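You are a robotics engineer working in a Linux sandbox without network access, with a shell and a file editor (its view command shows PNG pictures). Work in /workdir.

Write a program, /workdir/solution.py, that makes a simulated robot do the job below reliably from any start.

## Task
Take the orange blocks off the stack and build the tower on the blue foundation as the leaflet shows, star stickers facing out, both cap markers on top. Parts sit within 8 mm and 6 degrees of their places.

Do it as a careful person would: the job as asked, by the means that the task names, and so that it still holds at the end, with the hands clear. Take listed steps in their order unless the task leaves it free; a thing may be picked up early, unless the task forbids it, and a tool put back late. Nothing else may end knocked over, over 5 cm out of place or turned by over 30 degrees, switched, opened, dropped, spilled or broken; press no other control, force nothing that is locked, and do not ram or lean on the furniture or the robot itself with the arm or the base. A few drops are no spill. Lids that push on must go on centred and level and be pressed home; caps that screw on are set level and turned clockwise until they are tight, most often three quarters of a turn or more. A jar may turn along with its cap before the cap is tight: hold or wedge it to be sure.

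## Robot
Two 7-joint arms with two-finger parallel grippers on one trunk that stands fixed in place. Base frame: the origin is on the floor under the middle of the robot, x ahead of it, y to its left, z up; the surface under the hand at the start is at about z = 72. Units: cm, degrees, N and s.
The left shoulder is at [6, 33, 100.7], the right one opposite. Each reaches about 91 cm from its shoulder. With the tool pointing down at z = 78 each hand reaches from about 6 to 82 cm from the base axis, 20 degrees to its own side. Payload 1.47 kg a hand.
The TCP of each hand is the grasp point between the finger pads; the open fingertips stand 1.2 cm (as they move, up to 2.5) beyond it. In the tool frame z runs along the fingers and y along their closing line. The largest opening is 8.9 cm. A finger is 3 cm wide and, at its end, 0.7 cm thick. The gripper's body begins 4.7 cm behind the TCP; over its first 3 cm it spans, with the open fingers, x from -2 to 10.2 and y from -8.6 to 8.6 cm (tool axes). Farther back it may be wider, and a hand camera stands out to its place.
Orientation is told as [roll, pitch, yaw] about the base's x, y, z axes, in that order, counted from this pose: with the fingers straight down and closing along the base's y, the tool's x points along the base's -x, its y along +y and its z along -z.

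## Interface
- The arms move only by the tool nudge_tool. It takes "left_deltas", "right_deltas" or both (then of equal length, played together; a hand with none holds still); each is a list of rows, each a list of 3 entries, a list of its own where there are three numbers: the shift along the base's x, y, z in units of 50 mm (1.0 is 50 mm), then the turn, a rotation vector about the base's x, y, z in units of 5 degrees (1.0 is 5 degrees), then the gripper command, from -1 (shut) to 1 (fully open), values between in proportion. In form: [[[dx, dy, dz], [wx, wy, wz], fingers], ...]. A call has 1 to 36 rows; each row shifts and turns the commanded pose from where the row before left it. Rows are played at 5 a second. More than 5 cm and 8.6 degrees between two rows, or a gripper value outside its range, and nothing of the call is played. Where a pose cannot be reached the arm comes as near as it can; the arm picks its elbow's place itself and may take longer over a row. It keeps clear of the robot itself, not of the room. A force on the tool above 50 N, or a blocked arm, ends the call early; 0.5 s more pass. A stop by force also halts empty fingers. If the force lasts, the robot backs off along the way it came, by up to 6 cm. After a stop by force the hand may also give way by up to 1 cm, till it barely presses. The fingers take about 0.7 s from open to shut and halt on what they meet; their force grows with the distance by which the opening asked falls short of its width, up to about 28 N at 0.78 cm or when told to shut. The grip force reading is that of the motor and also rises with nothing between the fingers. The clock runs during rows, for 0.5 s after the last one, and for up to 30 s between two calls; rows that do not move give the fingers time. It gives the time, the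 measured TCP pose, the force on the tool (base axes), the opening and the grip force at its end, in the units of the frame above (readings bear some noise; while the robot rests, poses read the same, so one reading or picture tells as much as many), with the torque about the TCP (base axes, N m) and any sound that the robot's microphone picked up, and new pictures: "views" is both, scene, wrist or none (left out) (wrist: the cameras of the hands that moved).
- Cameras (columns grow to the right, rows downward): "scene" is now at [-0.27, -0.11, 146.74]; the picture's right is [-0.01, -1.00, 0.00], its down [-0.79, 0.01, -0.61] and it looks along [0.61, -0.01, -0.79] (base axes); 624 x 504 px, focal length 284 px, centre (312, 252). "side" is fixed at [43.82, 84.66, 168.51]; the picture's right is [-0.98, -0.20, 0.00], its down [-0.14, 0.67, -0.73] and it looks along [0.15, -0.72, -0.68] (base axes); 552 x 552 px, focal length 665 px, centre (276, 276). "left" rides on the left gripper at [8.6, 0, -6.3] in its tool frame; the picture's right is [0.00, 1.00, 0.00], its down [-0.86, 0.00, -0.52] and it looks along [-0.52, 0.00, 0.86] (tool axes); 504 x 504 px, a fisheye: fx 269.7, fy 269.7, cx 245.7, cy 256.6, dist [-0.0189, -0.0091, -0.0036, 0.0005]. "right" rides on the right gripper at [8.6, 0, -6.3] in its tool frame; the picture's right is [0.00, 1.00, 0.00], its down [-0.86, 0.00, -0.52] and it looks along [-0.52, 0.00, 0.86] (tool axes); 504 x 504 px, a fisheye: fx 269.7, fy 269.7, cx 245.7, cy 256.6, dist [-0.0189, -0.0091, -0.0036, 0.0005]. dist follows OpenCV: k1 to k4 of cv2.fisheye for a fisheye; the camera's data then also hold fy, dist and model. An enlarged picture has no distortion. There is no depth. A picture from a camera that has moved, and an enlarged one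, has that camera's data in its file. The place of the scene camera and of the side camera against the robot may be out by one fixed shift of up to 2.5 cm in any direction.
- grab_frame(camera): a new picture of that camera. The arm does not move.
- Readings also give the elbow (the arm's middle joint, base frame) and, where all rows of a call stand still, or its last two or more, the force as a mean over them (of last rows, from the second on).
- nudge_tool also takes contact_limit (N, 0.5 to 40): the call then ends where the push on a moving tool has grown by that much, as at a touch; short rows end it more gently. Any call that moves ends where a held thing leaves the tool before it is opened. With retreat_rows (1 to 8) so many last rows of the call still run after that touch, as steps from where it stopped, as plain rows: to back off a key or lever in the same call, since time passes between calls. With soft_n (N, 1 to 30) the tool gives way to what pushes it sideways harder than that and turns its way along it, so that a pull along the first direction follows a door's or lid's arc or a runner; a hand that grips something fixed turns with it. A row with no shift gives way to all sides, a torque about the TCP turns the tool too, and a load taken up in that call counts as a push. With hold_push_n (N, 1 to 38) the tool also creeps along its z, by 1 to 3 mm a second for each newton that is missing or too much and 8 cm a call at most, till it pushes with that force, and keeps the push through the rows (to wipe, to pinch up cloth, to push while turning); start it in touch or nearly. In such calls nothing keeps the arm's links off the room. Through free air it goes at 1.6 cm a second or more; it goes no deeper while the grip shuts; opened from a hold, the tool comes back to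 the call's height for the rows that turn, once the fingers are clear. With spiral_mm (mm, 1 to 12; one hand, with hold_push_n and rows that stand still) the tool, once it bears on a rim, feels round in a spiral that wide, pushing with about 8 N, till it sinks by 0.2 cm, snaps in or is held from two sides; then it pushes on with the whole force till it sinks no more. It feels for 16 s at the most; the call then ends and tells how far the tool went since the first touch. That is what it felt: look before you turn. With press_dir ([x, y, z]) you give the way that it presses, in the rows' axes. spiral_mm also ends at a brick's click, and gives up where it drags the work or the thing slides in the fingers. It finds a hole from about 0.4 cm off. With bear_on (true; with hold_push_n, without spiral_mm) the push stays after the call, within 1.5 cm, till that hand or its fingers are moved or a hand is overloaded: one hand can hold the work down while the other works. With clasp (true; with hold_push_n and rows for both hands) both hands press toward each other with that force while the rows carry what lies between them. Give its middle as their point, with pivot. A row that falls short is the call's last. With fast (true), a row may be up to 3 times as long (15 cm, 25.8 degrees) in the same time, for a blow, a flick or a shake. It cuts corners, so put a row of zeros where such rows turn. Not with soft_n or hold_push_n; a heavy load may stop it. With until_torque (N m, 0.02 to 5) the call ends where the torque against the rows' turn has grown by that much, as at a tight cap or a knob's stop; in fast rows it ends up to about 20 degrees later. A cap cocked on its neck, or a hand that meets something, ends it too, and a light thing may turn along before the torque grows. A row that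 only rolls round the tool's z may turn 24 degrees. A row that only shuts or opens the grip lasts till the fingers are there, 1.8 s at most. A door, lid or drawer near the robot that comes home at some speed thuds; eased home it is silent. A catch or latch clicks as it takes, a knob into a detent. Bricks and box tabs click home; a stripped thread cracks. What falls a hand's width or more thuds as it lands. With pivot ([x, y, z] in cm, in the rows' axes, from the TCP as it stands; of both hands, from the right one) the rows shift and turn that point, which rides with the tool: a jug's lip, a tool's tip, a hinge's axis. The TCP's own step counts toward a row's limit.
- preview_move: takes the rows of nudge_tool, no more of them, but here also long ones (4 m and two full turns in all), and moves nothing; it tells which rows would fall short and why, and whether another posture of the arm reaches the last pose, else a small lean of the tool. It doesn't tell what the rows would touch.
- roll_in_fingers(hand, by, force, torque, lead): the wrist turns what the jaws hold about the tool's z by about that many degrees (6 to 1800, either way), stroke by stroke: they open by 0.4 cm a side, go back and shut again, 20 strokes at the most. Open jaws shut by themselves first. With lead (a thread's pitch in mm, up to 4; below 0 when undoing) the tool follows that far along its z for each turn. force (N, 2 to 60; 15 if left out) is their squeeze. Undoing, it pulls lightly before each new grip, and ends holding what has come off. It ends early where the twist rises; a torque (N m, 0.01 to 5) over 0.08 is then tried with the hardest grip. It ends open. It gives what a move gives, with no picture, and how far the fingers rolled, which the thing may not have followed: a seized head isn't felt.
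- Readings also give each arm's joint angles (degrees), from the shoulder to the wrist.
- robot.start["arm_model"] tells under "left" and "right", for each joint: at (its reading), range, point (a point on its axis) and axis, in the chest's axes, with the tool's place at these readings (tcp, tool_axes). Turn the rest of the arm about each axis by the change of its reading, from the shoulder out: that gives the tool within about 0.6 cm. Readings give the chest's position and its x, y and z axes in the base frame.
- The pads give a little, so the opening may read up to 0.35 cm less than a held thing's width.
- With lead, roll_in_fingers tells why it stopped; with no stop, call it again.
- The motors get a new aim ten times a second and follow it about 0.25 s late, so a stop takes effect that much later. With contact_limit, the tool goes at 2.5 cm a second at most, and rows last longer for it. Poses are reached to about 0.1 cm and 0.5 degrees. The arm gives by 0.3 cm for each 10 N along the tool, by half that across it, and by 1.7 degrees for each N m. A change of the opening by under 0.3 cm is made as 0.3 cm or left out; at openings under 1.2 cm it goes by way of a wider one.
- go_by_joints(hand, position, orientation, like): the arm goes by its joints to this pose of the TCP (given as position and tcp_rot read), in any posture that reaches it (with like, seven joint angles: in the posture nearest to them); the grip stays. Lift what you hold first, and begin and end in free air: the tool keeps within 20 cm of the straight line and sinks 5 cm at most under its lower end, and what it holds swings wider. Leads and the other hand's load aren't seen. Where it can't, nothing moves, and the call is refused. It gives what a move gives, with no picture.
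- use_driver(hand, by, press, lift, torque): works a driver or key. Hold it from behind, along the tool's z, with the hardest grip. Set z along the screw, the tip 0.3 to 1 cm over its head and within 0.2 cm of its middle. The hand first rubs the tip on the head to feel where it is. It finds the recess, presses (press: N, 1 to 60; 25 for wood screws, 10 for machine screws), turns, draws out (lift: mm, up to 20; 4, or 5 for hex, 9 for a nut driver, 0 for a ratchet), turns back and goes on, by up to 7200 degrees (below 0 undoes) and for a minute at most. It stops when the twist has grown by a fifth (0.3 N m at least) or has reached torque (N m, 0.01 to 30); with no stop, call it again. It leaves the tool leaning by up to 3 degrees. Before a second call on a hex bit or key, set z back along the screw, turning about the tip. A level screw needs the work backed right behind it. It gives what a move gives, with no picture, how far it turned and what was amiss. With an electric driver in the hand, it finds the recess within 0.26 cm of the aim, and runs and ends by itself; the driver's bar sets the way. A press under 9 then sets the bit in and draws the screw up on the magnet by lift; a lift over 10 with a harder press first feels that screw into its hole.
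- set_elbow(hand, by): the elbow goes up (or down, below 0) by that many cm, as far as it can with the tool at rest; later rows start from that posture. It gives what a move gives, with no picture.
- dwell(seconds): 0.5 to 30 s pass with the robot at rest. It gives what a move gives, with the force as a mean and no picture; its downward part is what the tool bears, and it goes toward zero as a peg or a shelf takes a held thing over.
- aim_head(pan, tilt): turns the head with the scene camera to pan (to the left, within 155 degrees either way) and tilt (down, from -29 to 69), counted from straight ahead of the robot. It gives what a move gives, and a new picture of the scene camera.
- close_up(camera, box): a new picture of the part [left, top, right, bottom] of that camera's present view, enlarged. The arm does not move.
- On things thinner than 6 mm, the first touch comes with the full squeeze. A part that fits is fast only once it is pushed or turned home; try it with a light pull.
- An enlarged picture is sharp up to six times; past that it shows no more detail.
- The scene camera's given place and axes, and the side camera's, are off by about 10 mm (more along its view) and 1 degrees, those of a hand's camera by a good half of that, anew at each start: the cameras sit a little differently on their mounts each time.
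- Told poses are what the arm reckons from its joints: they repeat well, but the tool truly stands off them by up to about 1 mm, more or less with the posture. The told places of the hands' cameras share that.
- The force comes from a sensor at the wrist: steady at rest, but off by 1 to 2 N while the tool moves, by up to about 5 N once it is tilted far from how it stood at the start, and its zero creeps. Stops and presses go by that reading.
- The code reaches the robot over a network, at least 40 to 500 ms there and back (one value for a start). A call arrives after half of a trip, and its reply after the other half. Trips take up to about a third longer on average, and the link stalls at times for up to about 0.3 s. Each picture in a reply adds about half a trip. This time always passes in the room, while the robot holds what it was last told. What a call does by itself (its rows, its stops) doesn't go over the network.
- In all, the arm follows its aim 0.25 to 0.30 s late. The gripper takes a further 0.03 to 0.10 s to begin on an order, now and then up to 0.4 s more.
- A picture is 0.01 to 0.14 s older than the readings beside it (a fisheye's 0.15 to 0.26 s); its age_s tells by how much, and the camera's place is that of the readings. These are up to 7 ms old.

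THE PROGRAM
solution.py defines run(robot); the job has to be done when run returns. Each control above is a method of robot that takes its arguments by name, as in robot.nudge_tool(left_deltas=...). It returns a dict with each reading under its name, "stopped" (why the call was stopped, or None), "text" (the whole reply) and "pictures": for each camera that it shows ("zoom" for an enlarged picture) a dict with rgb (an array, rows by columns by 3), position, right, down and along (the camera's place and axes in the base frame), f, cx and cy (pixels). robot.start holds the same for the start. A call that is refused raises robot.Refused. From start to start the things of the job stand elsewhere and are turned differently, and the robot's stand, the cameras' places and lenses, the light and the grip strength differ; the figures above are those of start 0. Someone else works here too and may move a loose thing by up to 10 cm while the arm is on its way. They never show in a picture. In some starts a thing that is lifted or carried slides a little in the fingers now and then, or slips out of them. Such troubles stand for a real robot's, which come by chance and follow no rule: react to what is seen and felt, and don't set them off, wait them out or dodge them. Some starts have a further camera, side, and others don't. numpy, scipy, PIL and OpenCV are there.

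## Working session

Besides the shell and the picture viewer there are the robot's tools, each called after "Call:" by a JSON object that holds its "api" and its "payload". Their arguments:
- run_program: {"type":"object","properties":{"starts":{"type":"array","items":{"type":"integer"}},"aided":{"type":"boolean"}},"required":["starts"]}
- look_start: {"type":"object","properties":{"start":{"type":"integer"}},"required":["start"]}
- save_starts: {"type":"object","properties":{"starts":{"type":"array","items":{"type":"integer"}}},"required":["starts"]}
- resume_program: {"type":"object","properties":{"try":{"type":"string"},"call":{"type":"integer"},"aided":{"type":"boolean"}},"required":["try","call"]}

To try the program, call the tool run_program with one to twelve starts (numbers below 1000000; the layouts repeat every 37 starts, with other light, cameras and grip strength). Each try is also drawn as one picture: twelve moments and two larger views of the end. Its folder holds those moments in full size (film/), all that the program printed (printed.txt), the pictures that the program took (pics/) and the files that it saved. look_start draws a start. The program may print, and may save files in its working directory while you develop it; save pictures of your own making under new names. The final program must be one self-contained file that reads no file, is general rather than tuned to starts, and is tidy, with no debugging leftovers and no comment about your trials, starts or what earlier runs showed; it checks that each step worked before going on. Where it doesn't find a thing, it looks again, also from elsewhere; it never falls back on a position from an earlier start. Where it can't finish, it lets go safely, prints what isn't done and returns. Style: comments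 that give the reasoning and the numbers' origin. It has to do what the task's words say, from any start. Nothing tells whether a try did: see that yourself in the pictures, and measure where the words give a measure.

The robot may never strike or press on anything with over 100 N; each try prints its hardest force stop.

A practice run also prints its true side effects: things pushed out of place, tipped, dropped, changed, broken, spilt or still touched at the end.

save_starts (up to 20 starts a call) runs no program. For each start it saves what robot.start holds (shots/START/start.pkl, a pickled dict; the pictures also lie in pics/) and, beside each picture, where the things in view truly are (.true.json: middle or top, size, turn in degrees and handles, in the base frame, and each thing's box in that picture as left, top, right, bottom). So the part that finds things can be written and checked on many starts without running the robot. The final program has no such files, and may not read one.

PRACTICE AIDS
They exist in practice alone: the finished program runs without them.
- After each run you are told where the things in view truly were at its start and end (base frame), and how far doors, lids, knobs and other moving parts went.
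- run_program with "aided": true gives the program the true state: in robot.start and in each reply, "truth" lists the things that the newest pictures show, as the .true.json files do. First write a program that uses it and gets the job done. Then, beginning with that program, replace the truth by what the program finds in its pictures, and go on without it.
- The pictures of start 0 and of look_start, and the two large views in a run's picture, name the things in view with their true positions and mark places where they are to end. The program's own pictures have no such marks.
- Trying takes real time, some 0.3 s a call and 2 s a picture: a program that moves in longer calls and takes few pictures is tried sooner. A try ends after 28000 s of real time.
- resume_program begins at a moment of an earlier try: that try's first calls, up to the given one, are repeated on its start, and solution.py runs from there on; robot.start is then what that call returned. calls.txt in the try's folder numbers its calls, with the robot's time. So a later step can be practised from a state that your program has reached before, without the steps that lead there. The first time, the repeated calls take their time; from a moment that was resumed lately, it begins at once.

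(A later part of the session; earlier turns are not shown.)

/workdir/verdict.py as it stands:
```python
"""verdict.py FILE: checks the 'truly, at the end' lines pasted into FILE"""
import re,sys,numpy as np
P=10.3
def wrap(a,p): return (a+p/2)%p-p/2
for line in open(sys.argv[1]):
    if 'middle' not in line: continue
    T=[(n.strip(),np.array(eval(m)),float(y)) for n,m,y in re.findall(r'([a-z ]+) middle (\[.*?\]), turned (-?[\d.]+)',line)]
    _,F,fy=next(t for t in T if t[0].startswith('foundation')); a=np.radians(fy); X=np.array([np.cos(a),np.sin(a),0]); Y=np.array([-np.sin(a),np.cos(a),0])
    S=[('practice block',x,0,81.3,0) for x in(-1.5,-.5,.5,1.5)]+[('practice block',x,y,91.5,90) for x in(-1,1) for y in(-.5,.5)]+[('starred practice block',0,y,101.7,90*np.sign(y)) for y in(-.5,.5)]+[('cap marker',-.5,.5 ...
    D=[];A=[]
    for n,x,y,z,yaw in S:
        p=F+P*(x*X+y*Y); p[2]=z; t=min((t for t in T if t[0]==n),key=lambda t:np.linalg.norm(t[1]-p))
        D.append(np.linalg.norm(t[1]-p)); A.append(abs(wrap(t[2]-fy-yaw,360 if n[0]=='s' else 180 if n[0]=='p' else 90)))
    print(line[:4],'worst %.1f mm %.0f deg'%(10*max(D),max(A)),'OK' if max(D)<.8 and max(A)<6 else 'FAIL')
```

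View /workdir/runs/032_start531/film.png

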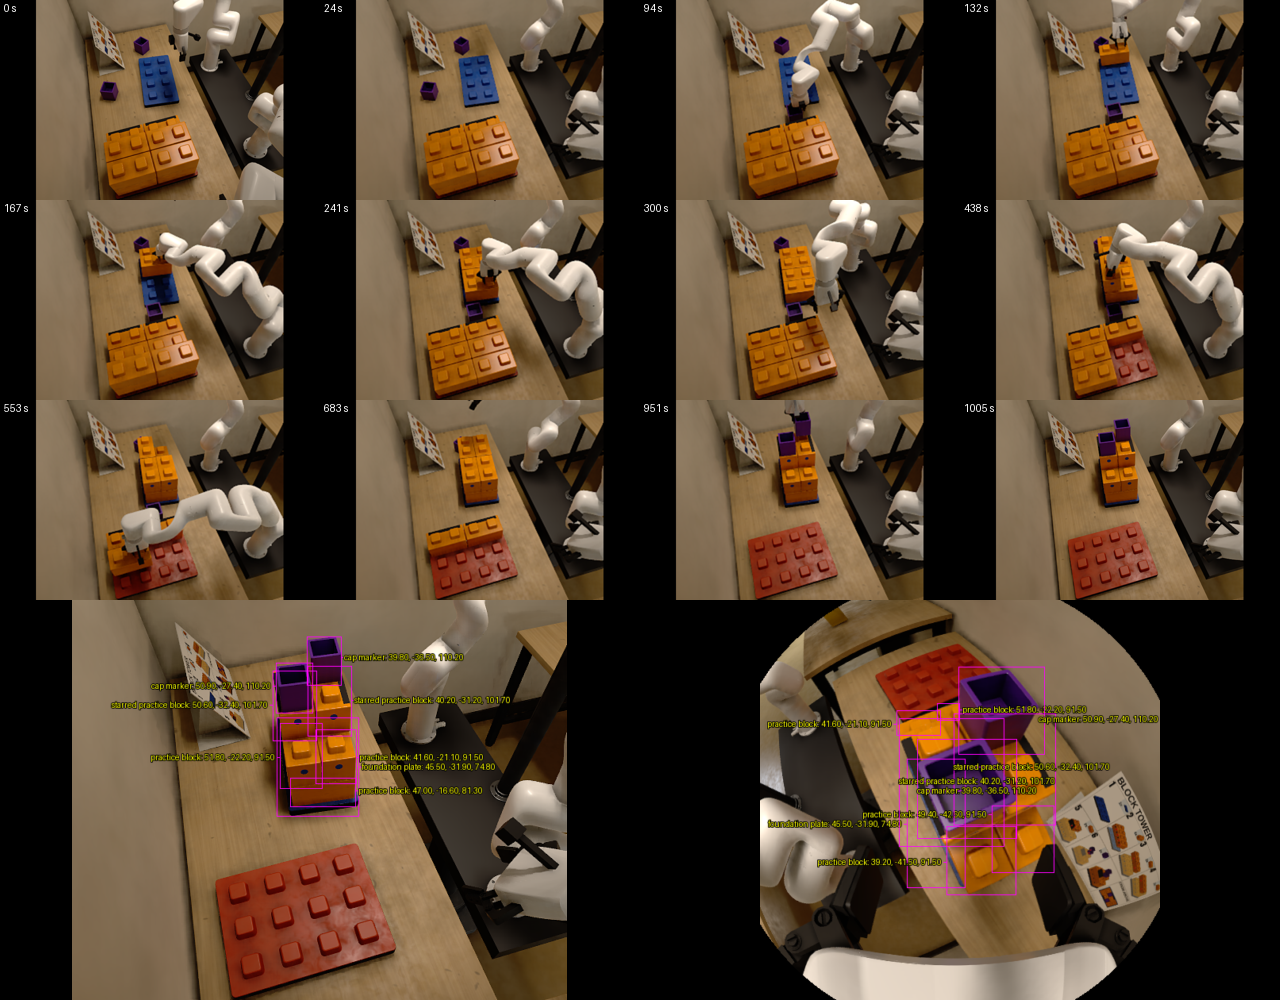

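Call:
{"api": "run_program", "payload": {"starts": [536,565]}}

```text
start 536: the program ran to its end; ended at 984 s after 410 calls; force stops 0; side effects: none; picture: runs/033_start536/film.png
truly, at the start (base frame, cm): foundation plate middle [73.0, -10.3, 74.8], turned 90.0 degrees; practice block middle [49.5, 32.3, 91.5], turned -86.0 degrees; practice block middle [70.1, 33.9, 91.5], turned -86.0 degrees; practice block middle [48.7, 42.6, 91.5], turned -86.0 degrees; practice block middle [69.3, 44.2, 91.5], turned -86.0 degrees; practice block middle [49.5, 32.3, 81.3], turned -86.0 degrees; practice block middle [70.1, 33.9, 81.3], turned -86.0 degrees; practice block middle [48.7, 42.6, 81.3], turned -86.0 degrees; practice block middle [69.3, 44.2, 81.3], turned -86.0 degrees; starred practice block middle [50.3, 22.0, 81.3], turned -86.0 degrees; starred practice block middle [70.9, 23.6, 81.3], turned -86.0 degrees; cap marker middle [36.7, -49.8, 76.7], turned 71.0 degrees; cap marker middle [57.2, -44.7, 76.7], turned -64.0 degrees
truly, at the end (base frame, cm): foundation plate middle [73.0, -10.3, 74.8], turned 90.0 degrees; practice block middle [72.8, -25.8, 81.3], turned -90.0 degrees; practice block middle [72.9, 5.1, 81.3], turned -90.0 degrees; practice block middle [73.0, -15.6, 81.3], turned -90.0 degrees; practice block middle [72.9, -5.3, 81.3], turned -90.0 degrees; practice block middle [78.1, -20.5, 91.5], turned 180.0 degrees; practice block middle [78.2, 0.0, 91.5], turned 179.0 degrees; practice block middle [67.8, 0.1, 91.5], turned 180.0 degrees; practice block middle [67.7, -20.5, 91.5], turned 179.0 degrees; starred practice block middle [78.3, -10.1, 101.7], turned 0.0 degrees; starred practice block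 middle [67.9, -10.1, 101.7], turned 180.0 degrees; cap marker middle [67.7, -15.3, 110.2], turned 179.0 degrees; cap marker middle [78.2, -5.2, 110.2], turned 0.0 degrees
Looking again, as a block slipped out of the left hand.
Looking again, as a block slipped out of the left hand.
The tower stands as the leaflet shows.

start 565: the simulator could not run this start; take another
```

```bash
cd /workdir; md5sum solution.py v/solution_12b.py; grep -nE "truth|open\(|pickle|imwrite|np\.(save|load)|\.true|debug|TODO|trial|practice|earlier run|start [0-9]|layout|sleep" solution.py; grep -nE "^(import|from) " solution.py; grep -n "print(" solution.py; python3 -m pyflakes solution.py 2>&1 | head; sed -n 1,30p solution.py
```

```text
791494bbe09874b01792009a9de88af1  solution.py
791494bbe09874b01792009a9de88af1  v/solution_12b.py
495:        trials = shifted([T] * len(heights), (heights - path[:, 2])[..., None] * (0, 0, 1))
496:        height = np.where(self.spare(trials) > 0.3, heights, lowest).max(0)
1238:        before, trials = [thing.T for thing in things], []
1241:            found = self.fit(views, [base], NARROW, FLAT if trials else STILL)
1245:            if not trials or not near(base.T, poses[0], 1.0, 3):
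1247:                trials.append((merit + 2 * len(views) * (not trials), found, after))
1250:        _, found, after = max(trials, key=lambda trial: trial[0])
9:import collections
10:import contextlib
11:import itertools
13:import cv2
14:import numpy as np
15:from scipy import ndimage
16:from scipy.spatial.transform import Rotation
1935:            print(f'A {part.kind} is nowhere to be seen.')
2105:            print(f'Looking again, as {trouble}.')
2136:        print('Not done: ' + '; '.join(undone) + '.' if undone else 'The tower stands as the leaflet shows.')
2144:        print(f'Stopping, as {why}.')
python3.13: No module named pyflakes
"""Builds the leaflet's block tower on the blue foundation.

The blocks are wider than the jaws open, so each is carried by one stud, and each cap by one wall.
Everything is found with the two hand cameras, by fitting the known shapes to the pictures.
Each carry is planned from what was last seen; the part and its place are measured again from near by, it is lowered
by touch, and checked. After each of the leaflet's steps, and after any mishap, the whole table is looked over anew.
Units are cm and degrees; a pose is a 4 x 4 matrix in the base frame.
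"""
import collections
import contextlib
import itertools

import cv2
import numpy as np
from scipy import ndimage
from scipy.spatial.transform import Rotation

# Sizes of the kit, as measured on it. A part's frame lies in the middle of its underside, x along its length.
PITCH = 10.3                     # from stud to stud
STUD_HEIGHT = 2.5
STUD_WIDTH = 5.3                 # near its foot, where the pads take it
SOCKET = 6.0                     # the square holes in an underside
CAP_WALL = 0.8
BODY = {'block': (20.3, 10.1, 10.2), 'cap': (8.6, 8.6, 9.4),
        'foundation': (43.7, 23.0, 3.0), 'stack': (43.7, 33.4, 3.0)}
STUD_GRID = {'block': (2, 1), 'cap': (0, 0), 'foundation': (4, 2), 'stack': (4, 3)}
LEAFLET = (19.3, 42.0, 26.5)     # an easel: depth, width, height; its print faces its -x ...
LEAFLET_LEAN = 30.0              # ... and leans back by this much
PLATE, LAYER = BODY['foundation'][2], BODY['block'][2]
TABLE = 72.0                     # its height, as the task gives it
```

```bash
cd /workdir; cat > end033.txt <<'E'
536 foundation plate middle [73.0, -10.3, 74.8], turned 90.0 degrees; practice block middle [72.8, -25.8, 81.3], turned -90.0 degrees; practice block middle [72.9, 5.1, 81.3], turned -90.0 degrees; practice block middle [73.0, -15.6, 81.3], turned -90.0 degrees; practice block middle [72.9, -5.3, 81.3], turned -90.0 degrees; practice block middle [78.1, -20.5, 91.5], turned 180.0 degrees; practice block middle [78.2, 0.0, 91.5], turned 179.0 degrees; practice block middle [67.8, 0.1, 91.5], turned 180.0 degrees; practice block middle [67.7, -20.5, 91.5], turned 179.0 degrees; starred practice block middle [78.3, -10.1, 101.7], turned 0.0 degrees; starred practice block middle [67.9, -10.1, 101.7], turned 180.0 degrees; cap marker middle [67.7, -15.3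, 110.2], turned 179.0 degrees; cap marker middle [78.2, -5.2, 110.2], turned 0.0 degrees
E
python3 verdict.py end033.txt
for d in runs/*; do n=${d##*start}; if [ $((n % 37)) -eq 10 ]; then echo "$d: $(ls $d | tr '\n' ' ') calls $(wc -l < $d/calls.txt 2>/dev/null)"; tail -3 $d/printed.txt 2>/dev/null | cut -c1-200; fi; done; ls shots/10
```

```text
536  worst 2.5 mm 1 deg OK
runs/016_start84: calls.txt film film.png log.jsonl look001.pkl look002.pkl look003.pkl look004.pkl look005.pkl look006.pkl look007.pkl look008.pkl look009.pkl look010.pkl look011.pkl look012.pkl look013.pkl look014.pkl look015.pkl look016.pkl look017.pkl look018.pkl look019.pkl look020.pkl look021.pkl look022.pkl look023.pkl look024.pkl look025.pkl look026.pkl look027.pkl look028.pkl look029.pkl look030.pkl look031.pkl look032.pkl look033.pkl look034.pkl look035.pkl look036.pkl look037.pkl look038.pkl look039.pkl look040.pkl look041.pkl look042.pkl look043.pkl look044.pkl look045.pkl look046.pkl look047.pkl look048.pkl look049.pkl look050.pkl look051.pkl look052.pkl look053.pkl look054.pkl look055.pkl look056.pkl look057.pkl look058.pkl look059.pkl look060.pkl look061.pkl look062.pkl look063.pkl look064.pkl look065.pkl look066.pkl look067.pkl look068.pkl look069.pkl look070.pkl look071.pkl look072.pkl look073.pkl look074.pkl look075.pkl look076.pkl look077.pkl look078.pkl look079.pkl look080.pkl look081.pkl look082.pkl look083.pkl look084.pkl look085.pkl look086.pkl look087.pkl look088.pkl look089.pkl look090.pkl look091.pkl look092.pkl look093.pkl look094.pkl look095.pkl look096.pkl look097.pkl look098.pkl look099.pkl look100.pkl look101.pkl look102.pkl look103.pkl look104.pkl look105.pkl look106.pkl look107.pkl look108.pkl look109.pkl look110.pkl look111.pkl look112.pkl look113.pkl look114.pkl look115.pkl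 look116.pkl look117.pkl look118.pkl look119.pkl look120.pkl look121.pkl look122.pkl look123.pkl look124.pkl look125.pkl look126.pkl look127.pkl look128.pkl look129.pkl look130.pkl look131.pkl look132.pkl look133.pkl look134.pkl look135.pkl look136.pkl look137.pkl look138.pkl look139.pkl look140.pkl look141.pkl look142.pkl look143.pkl look144.pkl look145.pkl look146.pkl look147.pkl look148.pkl look149.pkl look150.pkl look151.pkl look152.pkl look153.pkl look154.pkl look155.pkl look156.pkl look157.pkl look158.pkl look159.pkl look160.pkl look161.pkl look162.pkl look163.pkl look164.pkl look165.pkl look166.pkl look167.pkl look168.pkl look169.pkl look170.pkl look171.pkl look172.pkl look173.pkl look174.pkl look175.pkl look176.pkl look177.pkl look178.pkl look179.pkl look180.pkl look181.pkl look182.pkl look183.pkl look184.pkl look185.pkl look186.pkl look187.pkl look188.pkl look189.pkl look190.pkl look191.pkl look192.pkl look193.pkl look194.pkl look195.pkl look196.pkl look197.pkl look198.pkl look199.pkl look200.pkl look201.pkl look202.pkl look203.pkl look204.pkl look205.pkl look206.pkl look207.pkl look208.pkl look209.pkl look210.pkl look211.pkl look212.pkl look213.pkl look214.pkl look215.pkl look216.pkl look217.pkl look218.pkl look219.pkl look220.pkl look221.pkl look222.pkl look223.pkl look224.pkl look225.pkl look226.pkl look227.pkl look228.pkl look229.pkl look230.pkl look231.pkl look232.pkl look233.pkl look234.pkl look235.pkl look236.pkl look237.pkl look238.pkl look239.pkl look240.pkl look241.pkl look242.pkl look243.pkl look244.pkl look245.pkl look246.pkl look247.pkl look248.pkl look249.pkl look250.pkl look251.pkl look252.pkl look253.pkl look254.pkl look255.pkl look256.pkl look257.pkl look258.pkl look259.pkl look260.pkl look261.pkl look262.pkl look263.pkl look264.pkl look265.pkl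 look266.pkl look267.pkl look268.pkl look269.pkl look270.pkl look271.pkl look272.pkl look273.pkl look274.pkl look275.pkl look276.pkl look277.pkl look278.pkl look279.pkl look280.pkl look281.pkl look282.pkl look283.pkl look284.pkl look285.pkl look286.pkl look287.pkl look288.pkl look289.pkl look290.pkl look291.pkl look292.pkl look293.pkl look294.pkl look295.pkl look296.pkl look297.pkl look298.pkl look299.pkl look300.pkl look301.pkl look302.pkl look303.pkl look304.pkl look305.pkl look306.pkl look307.pkl look308.pkl look309.pkl look310.pkl look311.pkl look312.pkl look313.pkl look314.pkl look315.pkl look316.pkl look317.pkl look318.pkl look319.pkl look320.pkl look321.pkl look322.pkl look323.pkl look324.pkl look325.pkl look326.pkl look327.pkl look328.pkl look329.pkl look330.pkl look331.pkl look332.pkl look333.pkl look334.pkl look335.pkl look336.pkl look337.pkl look338.pkl look339.pkl look340.pkl look341.pkl look342.pkl look343.pkl look344.pkl look345.pkl look346.pkl look347.pkl look348.pkl look349.pkl look350.pkl look351.pkl look352.pkl look353.pkl look354.pkl look355.pkl look356.pkl look357.pkl look358.pkl look359.pkl look360.pkl look361.pkl look362.pkl look363.pkl look364.pkl look365.pkl look366.pkl look367.pkl look368.pkl look369.pkl look370.pkl look371.pkl look372.pkl look373.pkl look374.pkl look375.pkl look376.pkl out.txt pics printed.txt solution.py  calls 1018
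The tower stands as the leaflet shows.
done t 2534 real 4213 looks 376
verdict [0.15, 0.13, 0.22, 0.24, 0.24, 0.16, 0.08, 0.18, 0.13, 0.32, 0.23, 0.26]
runs/019_start121: calls.txt film film.png log.jsonl look001.pkl look002.pkl look003.pkl look004.pkl look005.pkl look006.pkl look007.pkl look008.pkl look009.pkl look010.pkl look011.pkl look012.pkl look013.pkl look014.pkl look015.pkl look016.pkl look017.pkl look018.pkl look019.pkl look020.pkl look021.pkl look022.pkl look023.pkl look024.pkl look025.pkl look026.pkl look027.pkl look028.pkl look029.pkl look030.pkl look031.pkl look032.pkl look033.pkl look034.pkl look035.pkl look036.pkl look037.pkl look038.pkl look039.pkl look040.pkl look041.pkl look042.pkl look043.pkl look044.pkl look045.pkl look046.pkl look047.pkl look048.pkl look049.pkl look050.pkl look051.pkl look052.pkl look053.pkl look054.pkl look055.pkl look056.pkl look057.pkl look058.pkl look059.pkl look060.pkl look061.pkl look062.pkl look063.pkl look064.pkl look065.pkl look066.pkl look067.pkl look068.pkl look069.pkl look070.pkl look071.pkl look072.pkl look073.pkl look074.pkl look075.pkl look076.pkl look077.pkl look078.pkl look079.pkl look080.pkl look081.pkl look082.pkl look083.pkl look084.pkl look085.pkl look086.pkl look087.pkl look088.pkl look089.pkl look090.pkl look091.pkl look092.pkl look093.pkl look094.pkl look095.pkl look096.pkl look097.pkl look098.pkl look099.pkl look100.pkl look101.pkl look102.pkl look103.pkl look104.pkl look105.pkl look106.pkl look107.pkl look108.pkl look109.pkl look110.pkl look111.pkl look112.pkl look113.pkl look114.pkl look115.pkl look116.pkl look117.pkl look118.pkl look119.pkl look120.pkl look121.pkl look122.pkl look123.pkl look124.pkl look125.pkl look126.pkl look127.pkl look128.pkl look129.pkl look130.pkl look131.pkl look132.pkl look133.pkl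 look134.pkl look135.pkl look136.pkl look137.pkl look138.pkl look139.pkl look140.pkl look141.pkl look142.pkl look143.pkl look144.pkl look145.pkl look146.pkl look147.pkl look148.pkl look149.pkl look150.pkl look151.pkl look152.pkl look153.pkl look154.pkl look155.pkl look156.pkl out.txt pics printed.txt solution.py  calls 419
The tower stands as the leaflet shows.
done t 993 real 1670 looks 156
verdict [0.24, 0.15, 0.05, 0.38, 0.12, 0.31, 0.11, 0.29, 0.33, 0.22, 0.25, 0.13] [True, True]
pics
start.pkl
```

Call:
{"api": "look_start", "payload": {"start": 528}}

```text
start 528: the simulator could not run this start; take another
```

Call:
{"api": "save_starts", "payload": {"starts": [454,565,602,639,158]}}

```text
start 454: the simulator could not run this start; take another
start 565: the simulator could not run this start; take another
shots/602: start.pkl, pics/000_scene.true.json, pics/000_right.true.json, pics/000_left.true.json, pics/000_side.true.json
shots/639: start.pkl, pics/000_scene.true.json, pics/000_right.true.json, pics/000_left.true.json, pics/000_side.true.json
shots/158: start.pkl, pics/000_scene.true.json, pics/000_right.true.json, pics/000_left.true.json, pics/000_side.true.json
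```

Call:
{"api": "run_program", "payload": {"starts": [602,639,158]}}

```text
start 602: the program ran to its end; ended at 797 s after 349 calls; force stops 0; side effects: none; picture: runs/036_start602/film.png
truly, at the start (base frame, cm): foundation plate middle [52.1, -32.0, 74.8], turned 108.0 degrees; practice block middle [42.9, 23.9, 91.5], turned -88.0 degrees; practice block middle [63.5, 24.6, 91.5], turned -88.0 degrees; practice block middle [43.0, 34.4, 91.5], turned -88.0 degrees; practice block middle [63.5, 35.0, 91.5], turned -88.0 degrees; practice block middle [42.9, 23.9, 81.3], turned -88.0 degrees; practice block middle [63.5, 24.6, 81.3], turned -88.0 degrees; practice block middle [42.8, 34.2, 81.3], turned -88.0 degrees; practice block middle [63.2, 34.9, 81.3], turned -88.0 degrees; starred practice block middle [43.3, 13.6, 81.3], turned -88.0 degrees; starred practice block middle [63.9, 14.3, 81.3], turned -88.0 degrees; cap marker middle [51.8, -69.0, 76.7], turned -139.0 degrees; cap marker middle [64.8, -64.5, 76.7], turned -4.0 degrees; stack plate middle [53.2, 24.2, 74.8], turned -88.0 degrees
truly, at the end (base frame, cm): foundation plate middle [52.1, -32.0, 74.8], turned 108.0 degrees; practice block middle [56.9, -46.5, 81.3], turned 108.0 degrees; practice block middle [50.5, -27.2, 81.3], turned -72.0 degrees; practice block middle [53.6, -36.9, 81.3], turned -72.0 degrees; practice block middle [47.1, -17.2, 81.3], turned -72.0 degrees; practice block middle [60.2, -39.9, 91.5], turned -162.0 degrees; practice block middle [53.7, -20.5, 91.5], turned -162.0 degrees; practice block middle [50.5, -43.0, 91.5], turned -162.0 degrees; practice block middle [44.0, -23.7, 91.5], turned -162.0 degrees; starred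 practice block middle [57.0, -30.1, 101.7], turned 18.0 degrees; starred practice block middle [47.1, -33.5, 101.7], turned -162.0 degrees; cap marker middle [55.2, -25.4, 110.2], turned -71.0 degrees; cap marker middle [48.8, -38.3, 110.2], turned 19.0 degrees
The tower stands as the leaflet shows.

start 639: the program ran to its end; ended at 804 s after 349 calls; force stops 0; side effects: none; picture: runs/036_start639/film.png
truly, at the start (base frame, cm): foundation plate middle [52.1, -32.0, 74.8], turned 108.0 degrees; practice block middle [42.9, 23.9, 91.5], turned -88.0 degrees; practice block middle [63.5, 24.6, 91.5], turned -88.0 degrees; practice block middle [43.0, 34.3, 91.5], turned -88.0 degrees; practice block middle [63.6, 35.0, 91.5], turned -87.0 degrees; practice block middle [42.9, 23.9, 81.3], turned -88.0 degrees; practice block middle [63.5, 24.6, 81.3], turned -88.0 degrees; practice block middle [42.8, 34.2, 81.3], turned -88.0 degrees; practice block middle [63.4, 34.9, 81.3], turned -88.0 degrees; starred practice block middle [43.2, 13.6, 81.3], turned -88.0 degrees; starred practice block middle [63.9, 14.3, 81.3], turned -88.0 degrees; cap marker middle [51.8, -69.0, 76.7], turned -139.0 degrees; cap marker middle [64.8, -64.5, 76.7], turned -4.0 degrees
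truly, at the end (base frame, cm): foundation plate middle [52.1, -32.0, 74.8], turned 108.0 degrees; practice block middle [57.0, -46.6, 81.3], turned 108.0 degrees; practice block middle [50.4, -27.2, 81.3], turned -72.0 degrees; practice block middle [53.7, -36.9, 81.3], turned -71.0 degrees; practice block middle [47.1, -17.3, 81.3], turned -72.0 degrees; practice block middle [60.2, -39.8, 91.5], turned -162.0 degrees; practice block middle [53.7, -20.5, 91.5], turned -162.0 degrees; practice block middle [50.5, -43.2, 91.5], turned -161.0 degrees; practice block middle [43.9, -23.6, 91.5], turned -162.0 degrees; starred practice block middle [57.0, -30.2, 101.7], turned 18.0 degrees; starred practice block middle [47.3, -33.5, 101.7], turned -161.0 degrees; cap marker middle [55.3, -25.3, 110.2], turned -72.0 degrees; cap marker middle [48.8, -38.4, 110.2], turned 19.0 degrees
The tower stands as the leaflet shows.

start 158: the program ran to its end; ended at 765 s after 381 calls; force stops 0; side effects: none; picture: runs/036_start158/film.png
truly, at the start (base frame, cm): foundation plate middle [52.1, -32.0, 74.8], turned 108.0 degrees; practice block middle [42.9, 23.9, 91.5], turned -88.0 degrees; practice block middle [63.5, 24.6, 91.5], turned -88.0 degrees; practice block middle [43.0, 34.4, 91.5], turned -88.0 degrees; practice block middle [63.5, 34.9, 91.5], turned -88.0 degrees; practice block middle [42.9, 23.9, 81.3], turned -88.0 degrees; practice block middle [63.5, 24.6, 81.3], turned -88.0 degrees; practice block middle [42.8, 34.2, 81.3], turned -88.0 degrees; practice block middle [63.2, 34.9, 81.3], turned -88.0 degrees; starred practice block middle [43.2, 13.6, 81.3], turned -88.0 degrees; starred practice block middle [63.9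, 14.3, 81.3], turned -88.0 degrees; cap marker middle [51.8, -69.0, 76.7], turned -139.0 degrees; cap marker middle [64.8, -64.5, 76.7], turned -4.0 degrees
truly, at the end (base frame, cm): foundation plate middle [52.1, -32.0, 74.8], turned 108.0 degrees; practice block middle [57.0, -46.6, 81.3], turned 108.0 degrees; practice block middle [50.5, -27.2, 81.3], turned -71.0 degrees; practice block middle [53.7, -37.0, 81.3], turned -72.0 degrees; practice block middle [47.3, -17.2, 81.3], turned -72.0 degrees; practice block middle [60.3, -39.9, 91.5], turned -162.0 degrees; practice block middle [53.8, -20.4, 91.5], turned -161.0 degrees; practice block middle [50.5, -43.2, 91.5], turned -162.0 degrees; practice block middle [44.0, -23.7, 91.5], turned -162.0 degrees; starred practice block middle [57.0, -30.2, 101.7], turned 18.0 degrees; starred practice block middle [47.2, -33.5, 101.7], turned -161.0 degrees; cap marker middle [55.2, -25.4, 110.2], turned -72.0 degrees; cap marker middle [48.8, -38.4, 110.2], turned 18.0 degrees
Looking again, as a block slipped out of the right hand.
The tower stands as the leaflet shows.
```

```bash
cd /workdir; cat > end036.txt <<'E'
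602 foundation plate middle [52.1, -32.0, 74.8], turned 108.0 degrees; practice block middle [56.9, -46.5, 81.3], turned 108.0 degrees; practice block middle [50.5, -27.2, 81.3], turned -72.0 degrees; practice block middle [53.6, -36.9, 81.3], turned -72.0 degrees; practice block middle [47.1, -17.2, 81.3], turned -72.0 degrees; practice block middle [60.2, -39.9, 91.5], turned -162.0 degrees; practice block middle [53.7, -20.5, 91.5], turned -162.0 degrees; practice block middle [50.5, -43.0, 91.5], turned -162.0 degrees; practice block middle [44.0, -23.7, 91.5], turned -162.0 degrees; starred practice block middle [57.0, -30.1, 101.7], turned 18.0 degrees; starred practice block middle [47.1, -33.5, 101.7], turned -162.0 degrees; cap marker middle [55.2, -25.4, 110.2], turned -71.0 degrees; cap marker middle [48.8, -38.3, 110.2], turned 19.0 degrees
639 foundation plate middle [52.1, -32.0, 74.8], turned 108.0 degrees; practice block middle [57.0, -46.6, 81.3], turned 108.0 degrees; practice block middle [50.4, -27.2, 81.3], turned -72.0 degrees; practice block middle [53.7, -36.9, 81.3], turned -71.0 degrees; practice block middle [47.1, -17.3, 81.3], turned -72.0 degrees; practice block middle [60.2, -39.8, 91.5], turned -162.0 degrees; practice block middle [53.7, -20.5, 91.5], turned -162.0 degrees; practice block middle [50.5, -43.2, 91.5], turned -161.0 degrees; practice block middle [43.9, -23.6, 91.5], turned -162.0 degrees; starred practice block middle [57.0, -30.2, 101.7], turned 18.0 degrees; starred practice block middle [47.3, -33.5, 101.7], turned -161.0 degrees; cap marker middle [55.3, -25.3, 110.2], turned -72.0 degrees; cap marker middle [48.8, -38.4, 110.2], turned 19.0 degrees
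158 foundation plate middle [52.1, -32.0, 74.8], turned 108.0 degrees; practice block middle [57.0, -46.6, 81.3], turned 108.0 degrees; practice block middle [50.5, -27.2, 81.3], turned -71.0 degrees; practice block middle [53.7, -37.0, 81.3], turned -72.0 degrees; practice block middle [47.3, -17.2, 81.3], turned -72.0 degrees; practice block middle [60.3, -39.9, 91.5], turned -162.0 degrees; practice block middle [53.8, -20.4, 91.5], turned -161.0 degrees; practice block middle [50.5, -43.2, 91.5], turned -162.0 degrees; practice block middle [44.0, -23.7, 91.5], turned -162.0 degrees; starred practice block middle [57.0, -30.2, 101.7], turned 18.0 degrees; starred practice block middle [47.2, -33.5, 101.7], turned -161.0 degrees; cap marker middle [55.2, -25.4, 110.2], turned -72.0 degrees; cap marker middle [48.8, -38.4, 110.2], turned 18.0 degrees
E
python3 verdict.py end036.txt
F=$(ls -d runs/03[0-6]_start*); echo tries $(echo $F | wc -w); for d in $F; do cmp -s $d/solution.py solution.py || echo differs $d; done
echo "slips: $(cat $(for d in $F; do echo $d/printed.txt; done) | grep -c slipped) in $(grep -l slipped $(for d in $F; do echo $d/printed.txt; done) | wc -l) tries"
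echo "grips: $(cat $(for d in $F; do echo $d/printed.txt; done) | grep -c 'grip on') in $(grep -l 'grip on' $(for d in $F; do echo $d/printed.txt; done) | wc -l) tries"
cat $(for d in $F; do echo $d/printed.txt; done) | sort | uniq -c; md5sum solution.py
```

```text
602  worst 4.0 mm 1 deg OK
639  worst 4.0 mm 1 deg OK
158  worst 3.3 mm 1 deg OK
tries 39
slips: 15 in 11 tries
grips: 5 in 5 tries
     10 Looking again, as a block slipped out of the left hand.
      4 Looking again, as a block slipped out of the right hand.
      1 Looking again, as a cap slipped out of the right hand.
      1 Looking again, as the grip on a block failed.
      4 Looking again, as the grip on a cap failed.
     39 The tower stands as the leaflet shows.
791494bbe09874b01792009a9de88af1  solution.py
```

View /workdir/runs/036_start158/film.png

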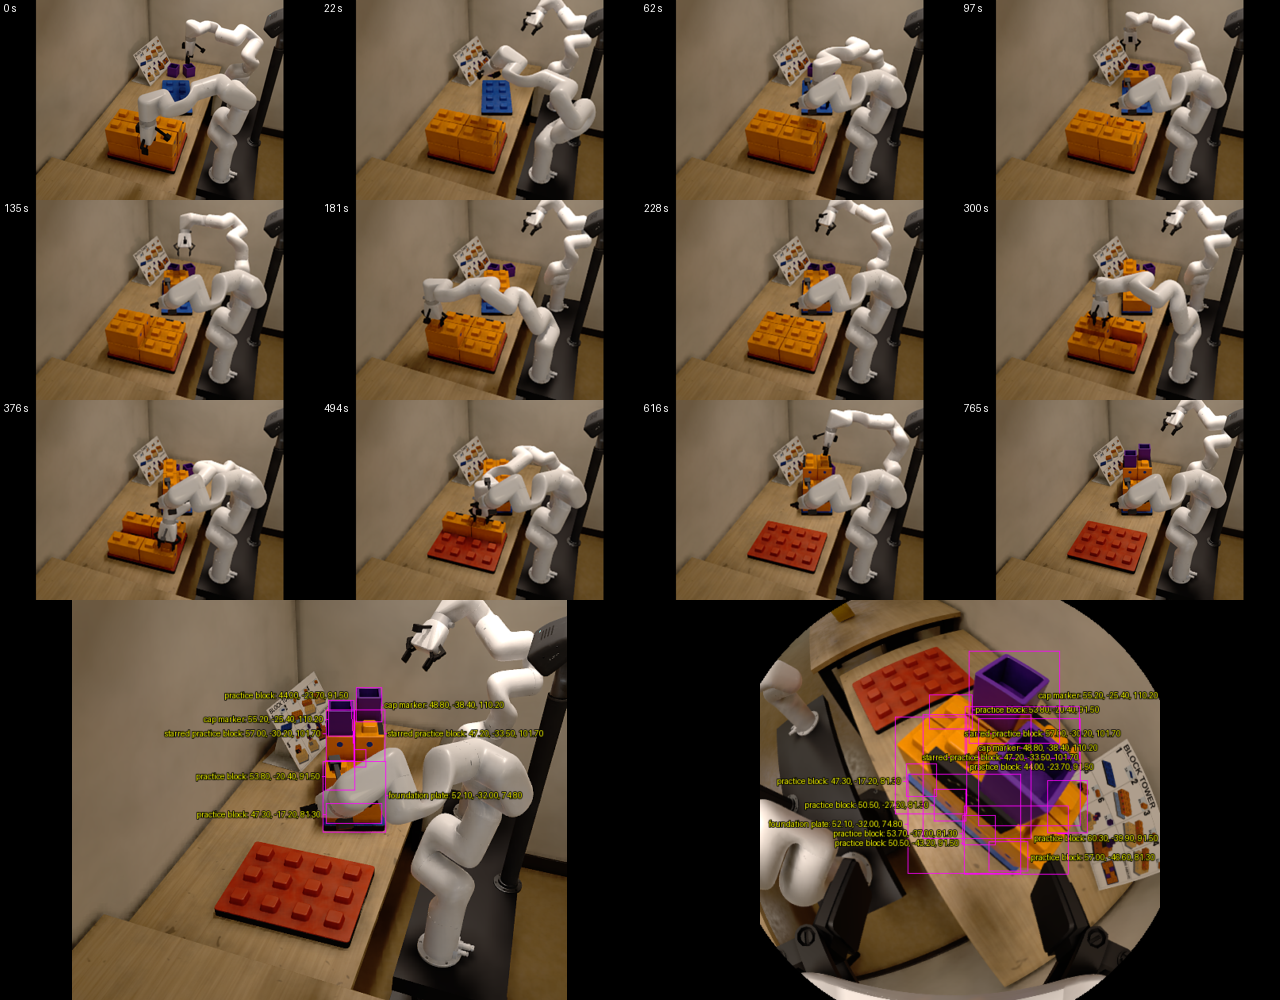

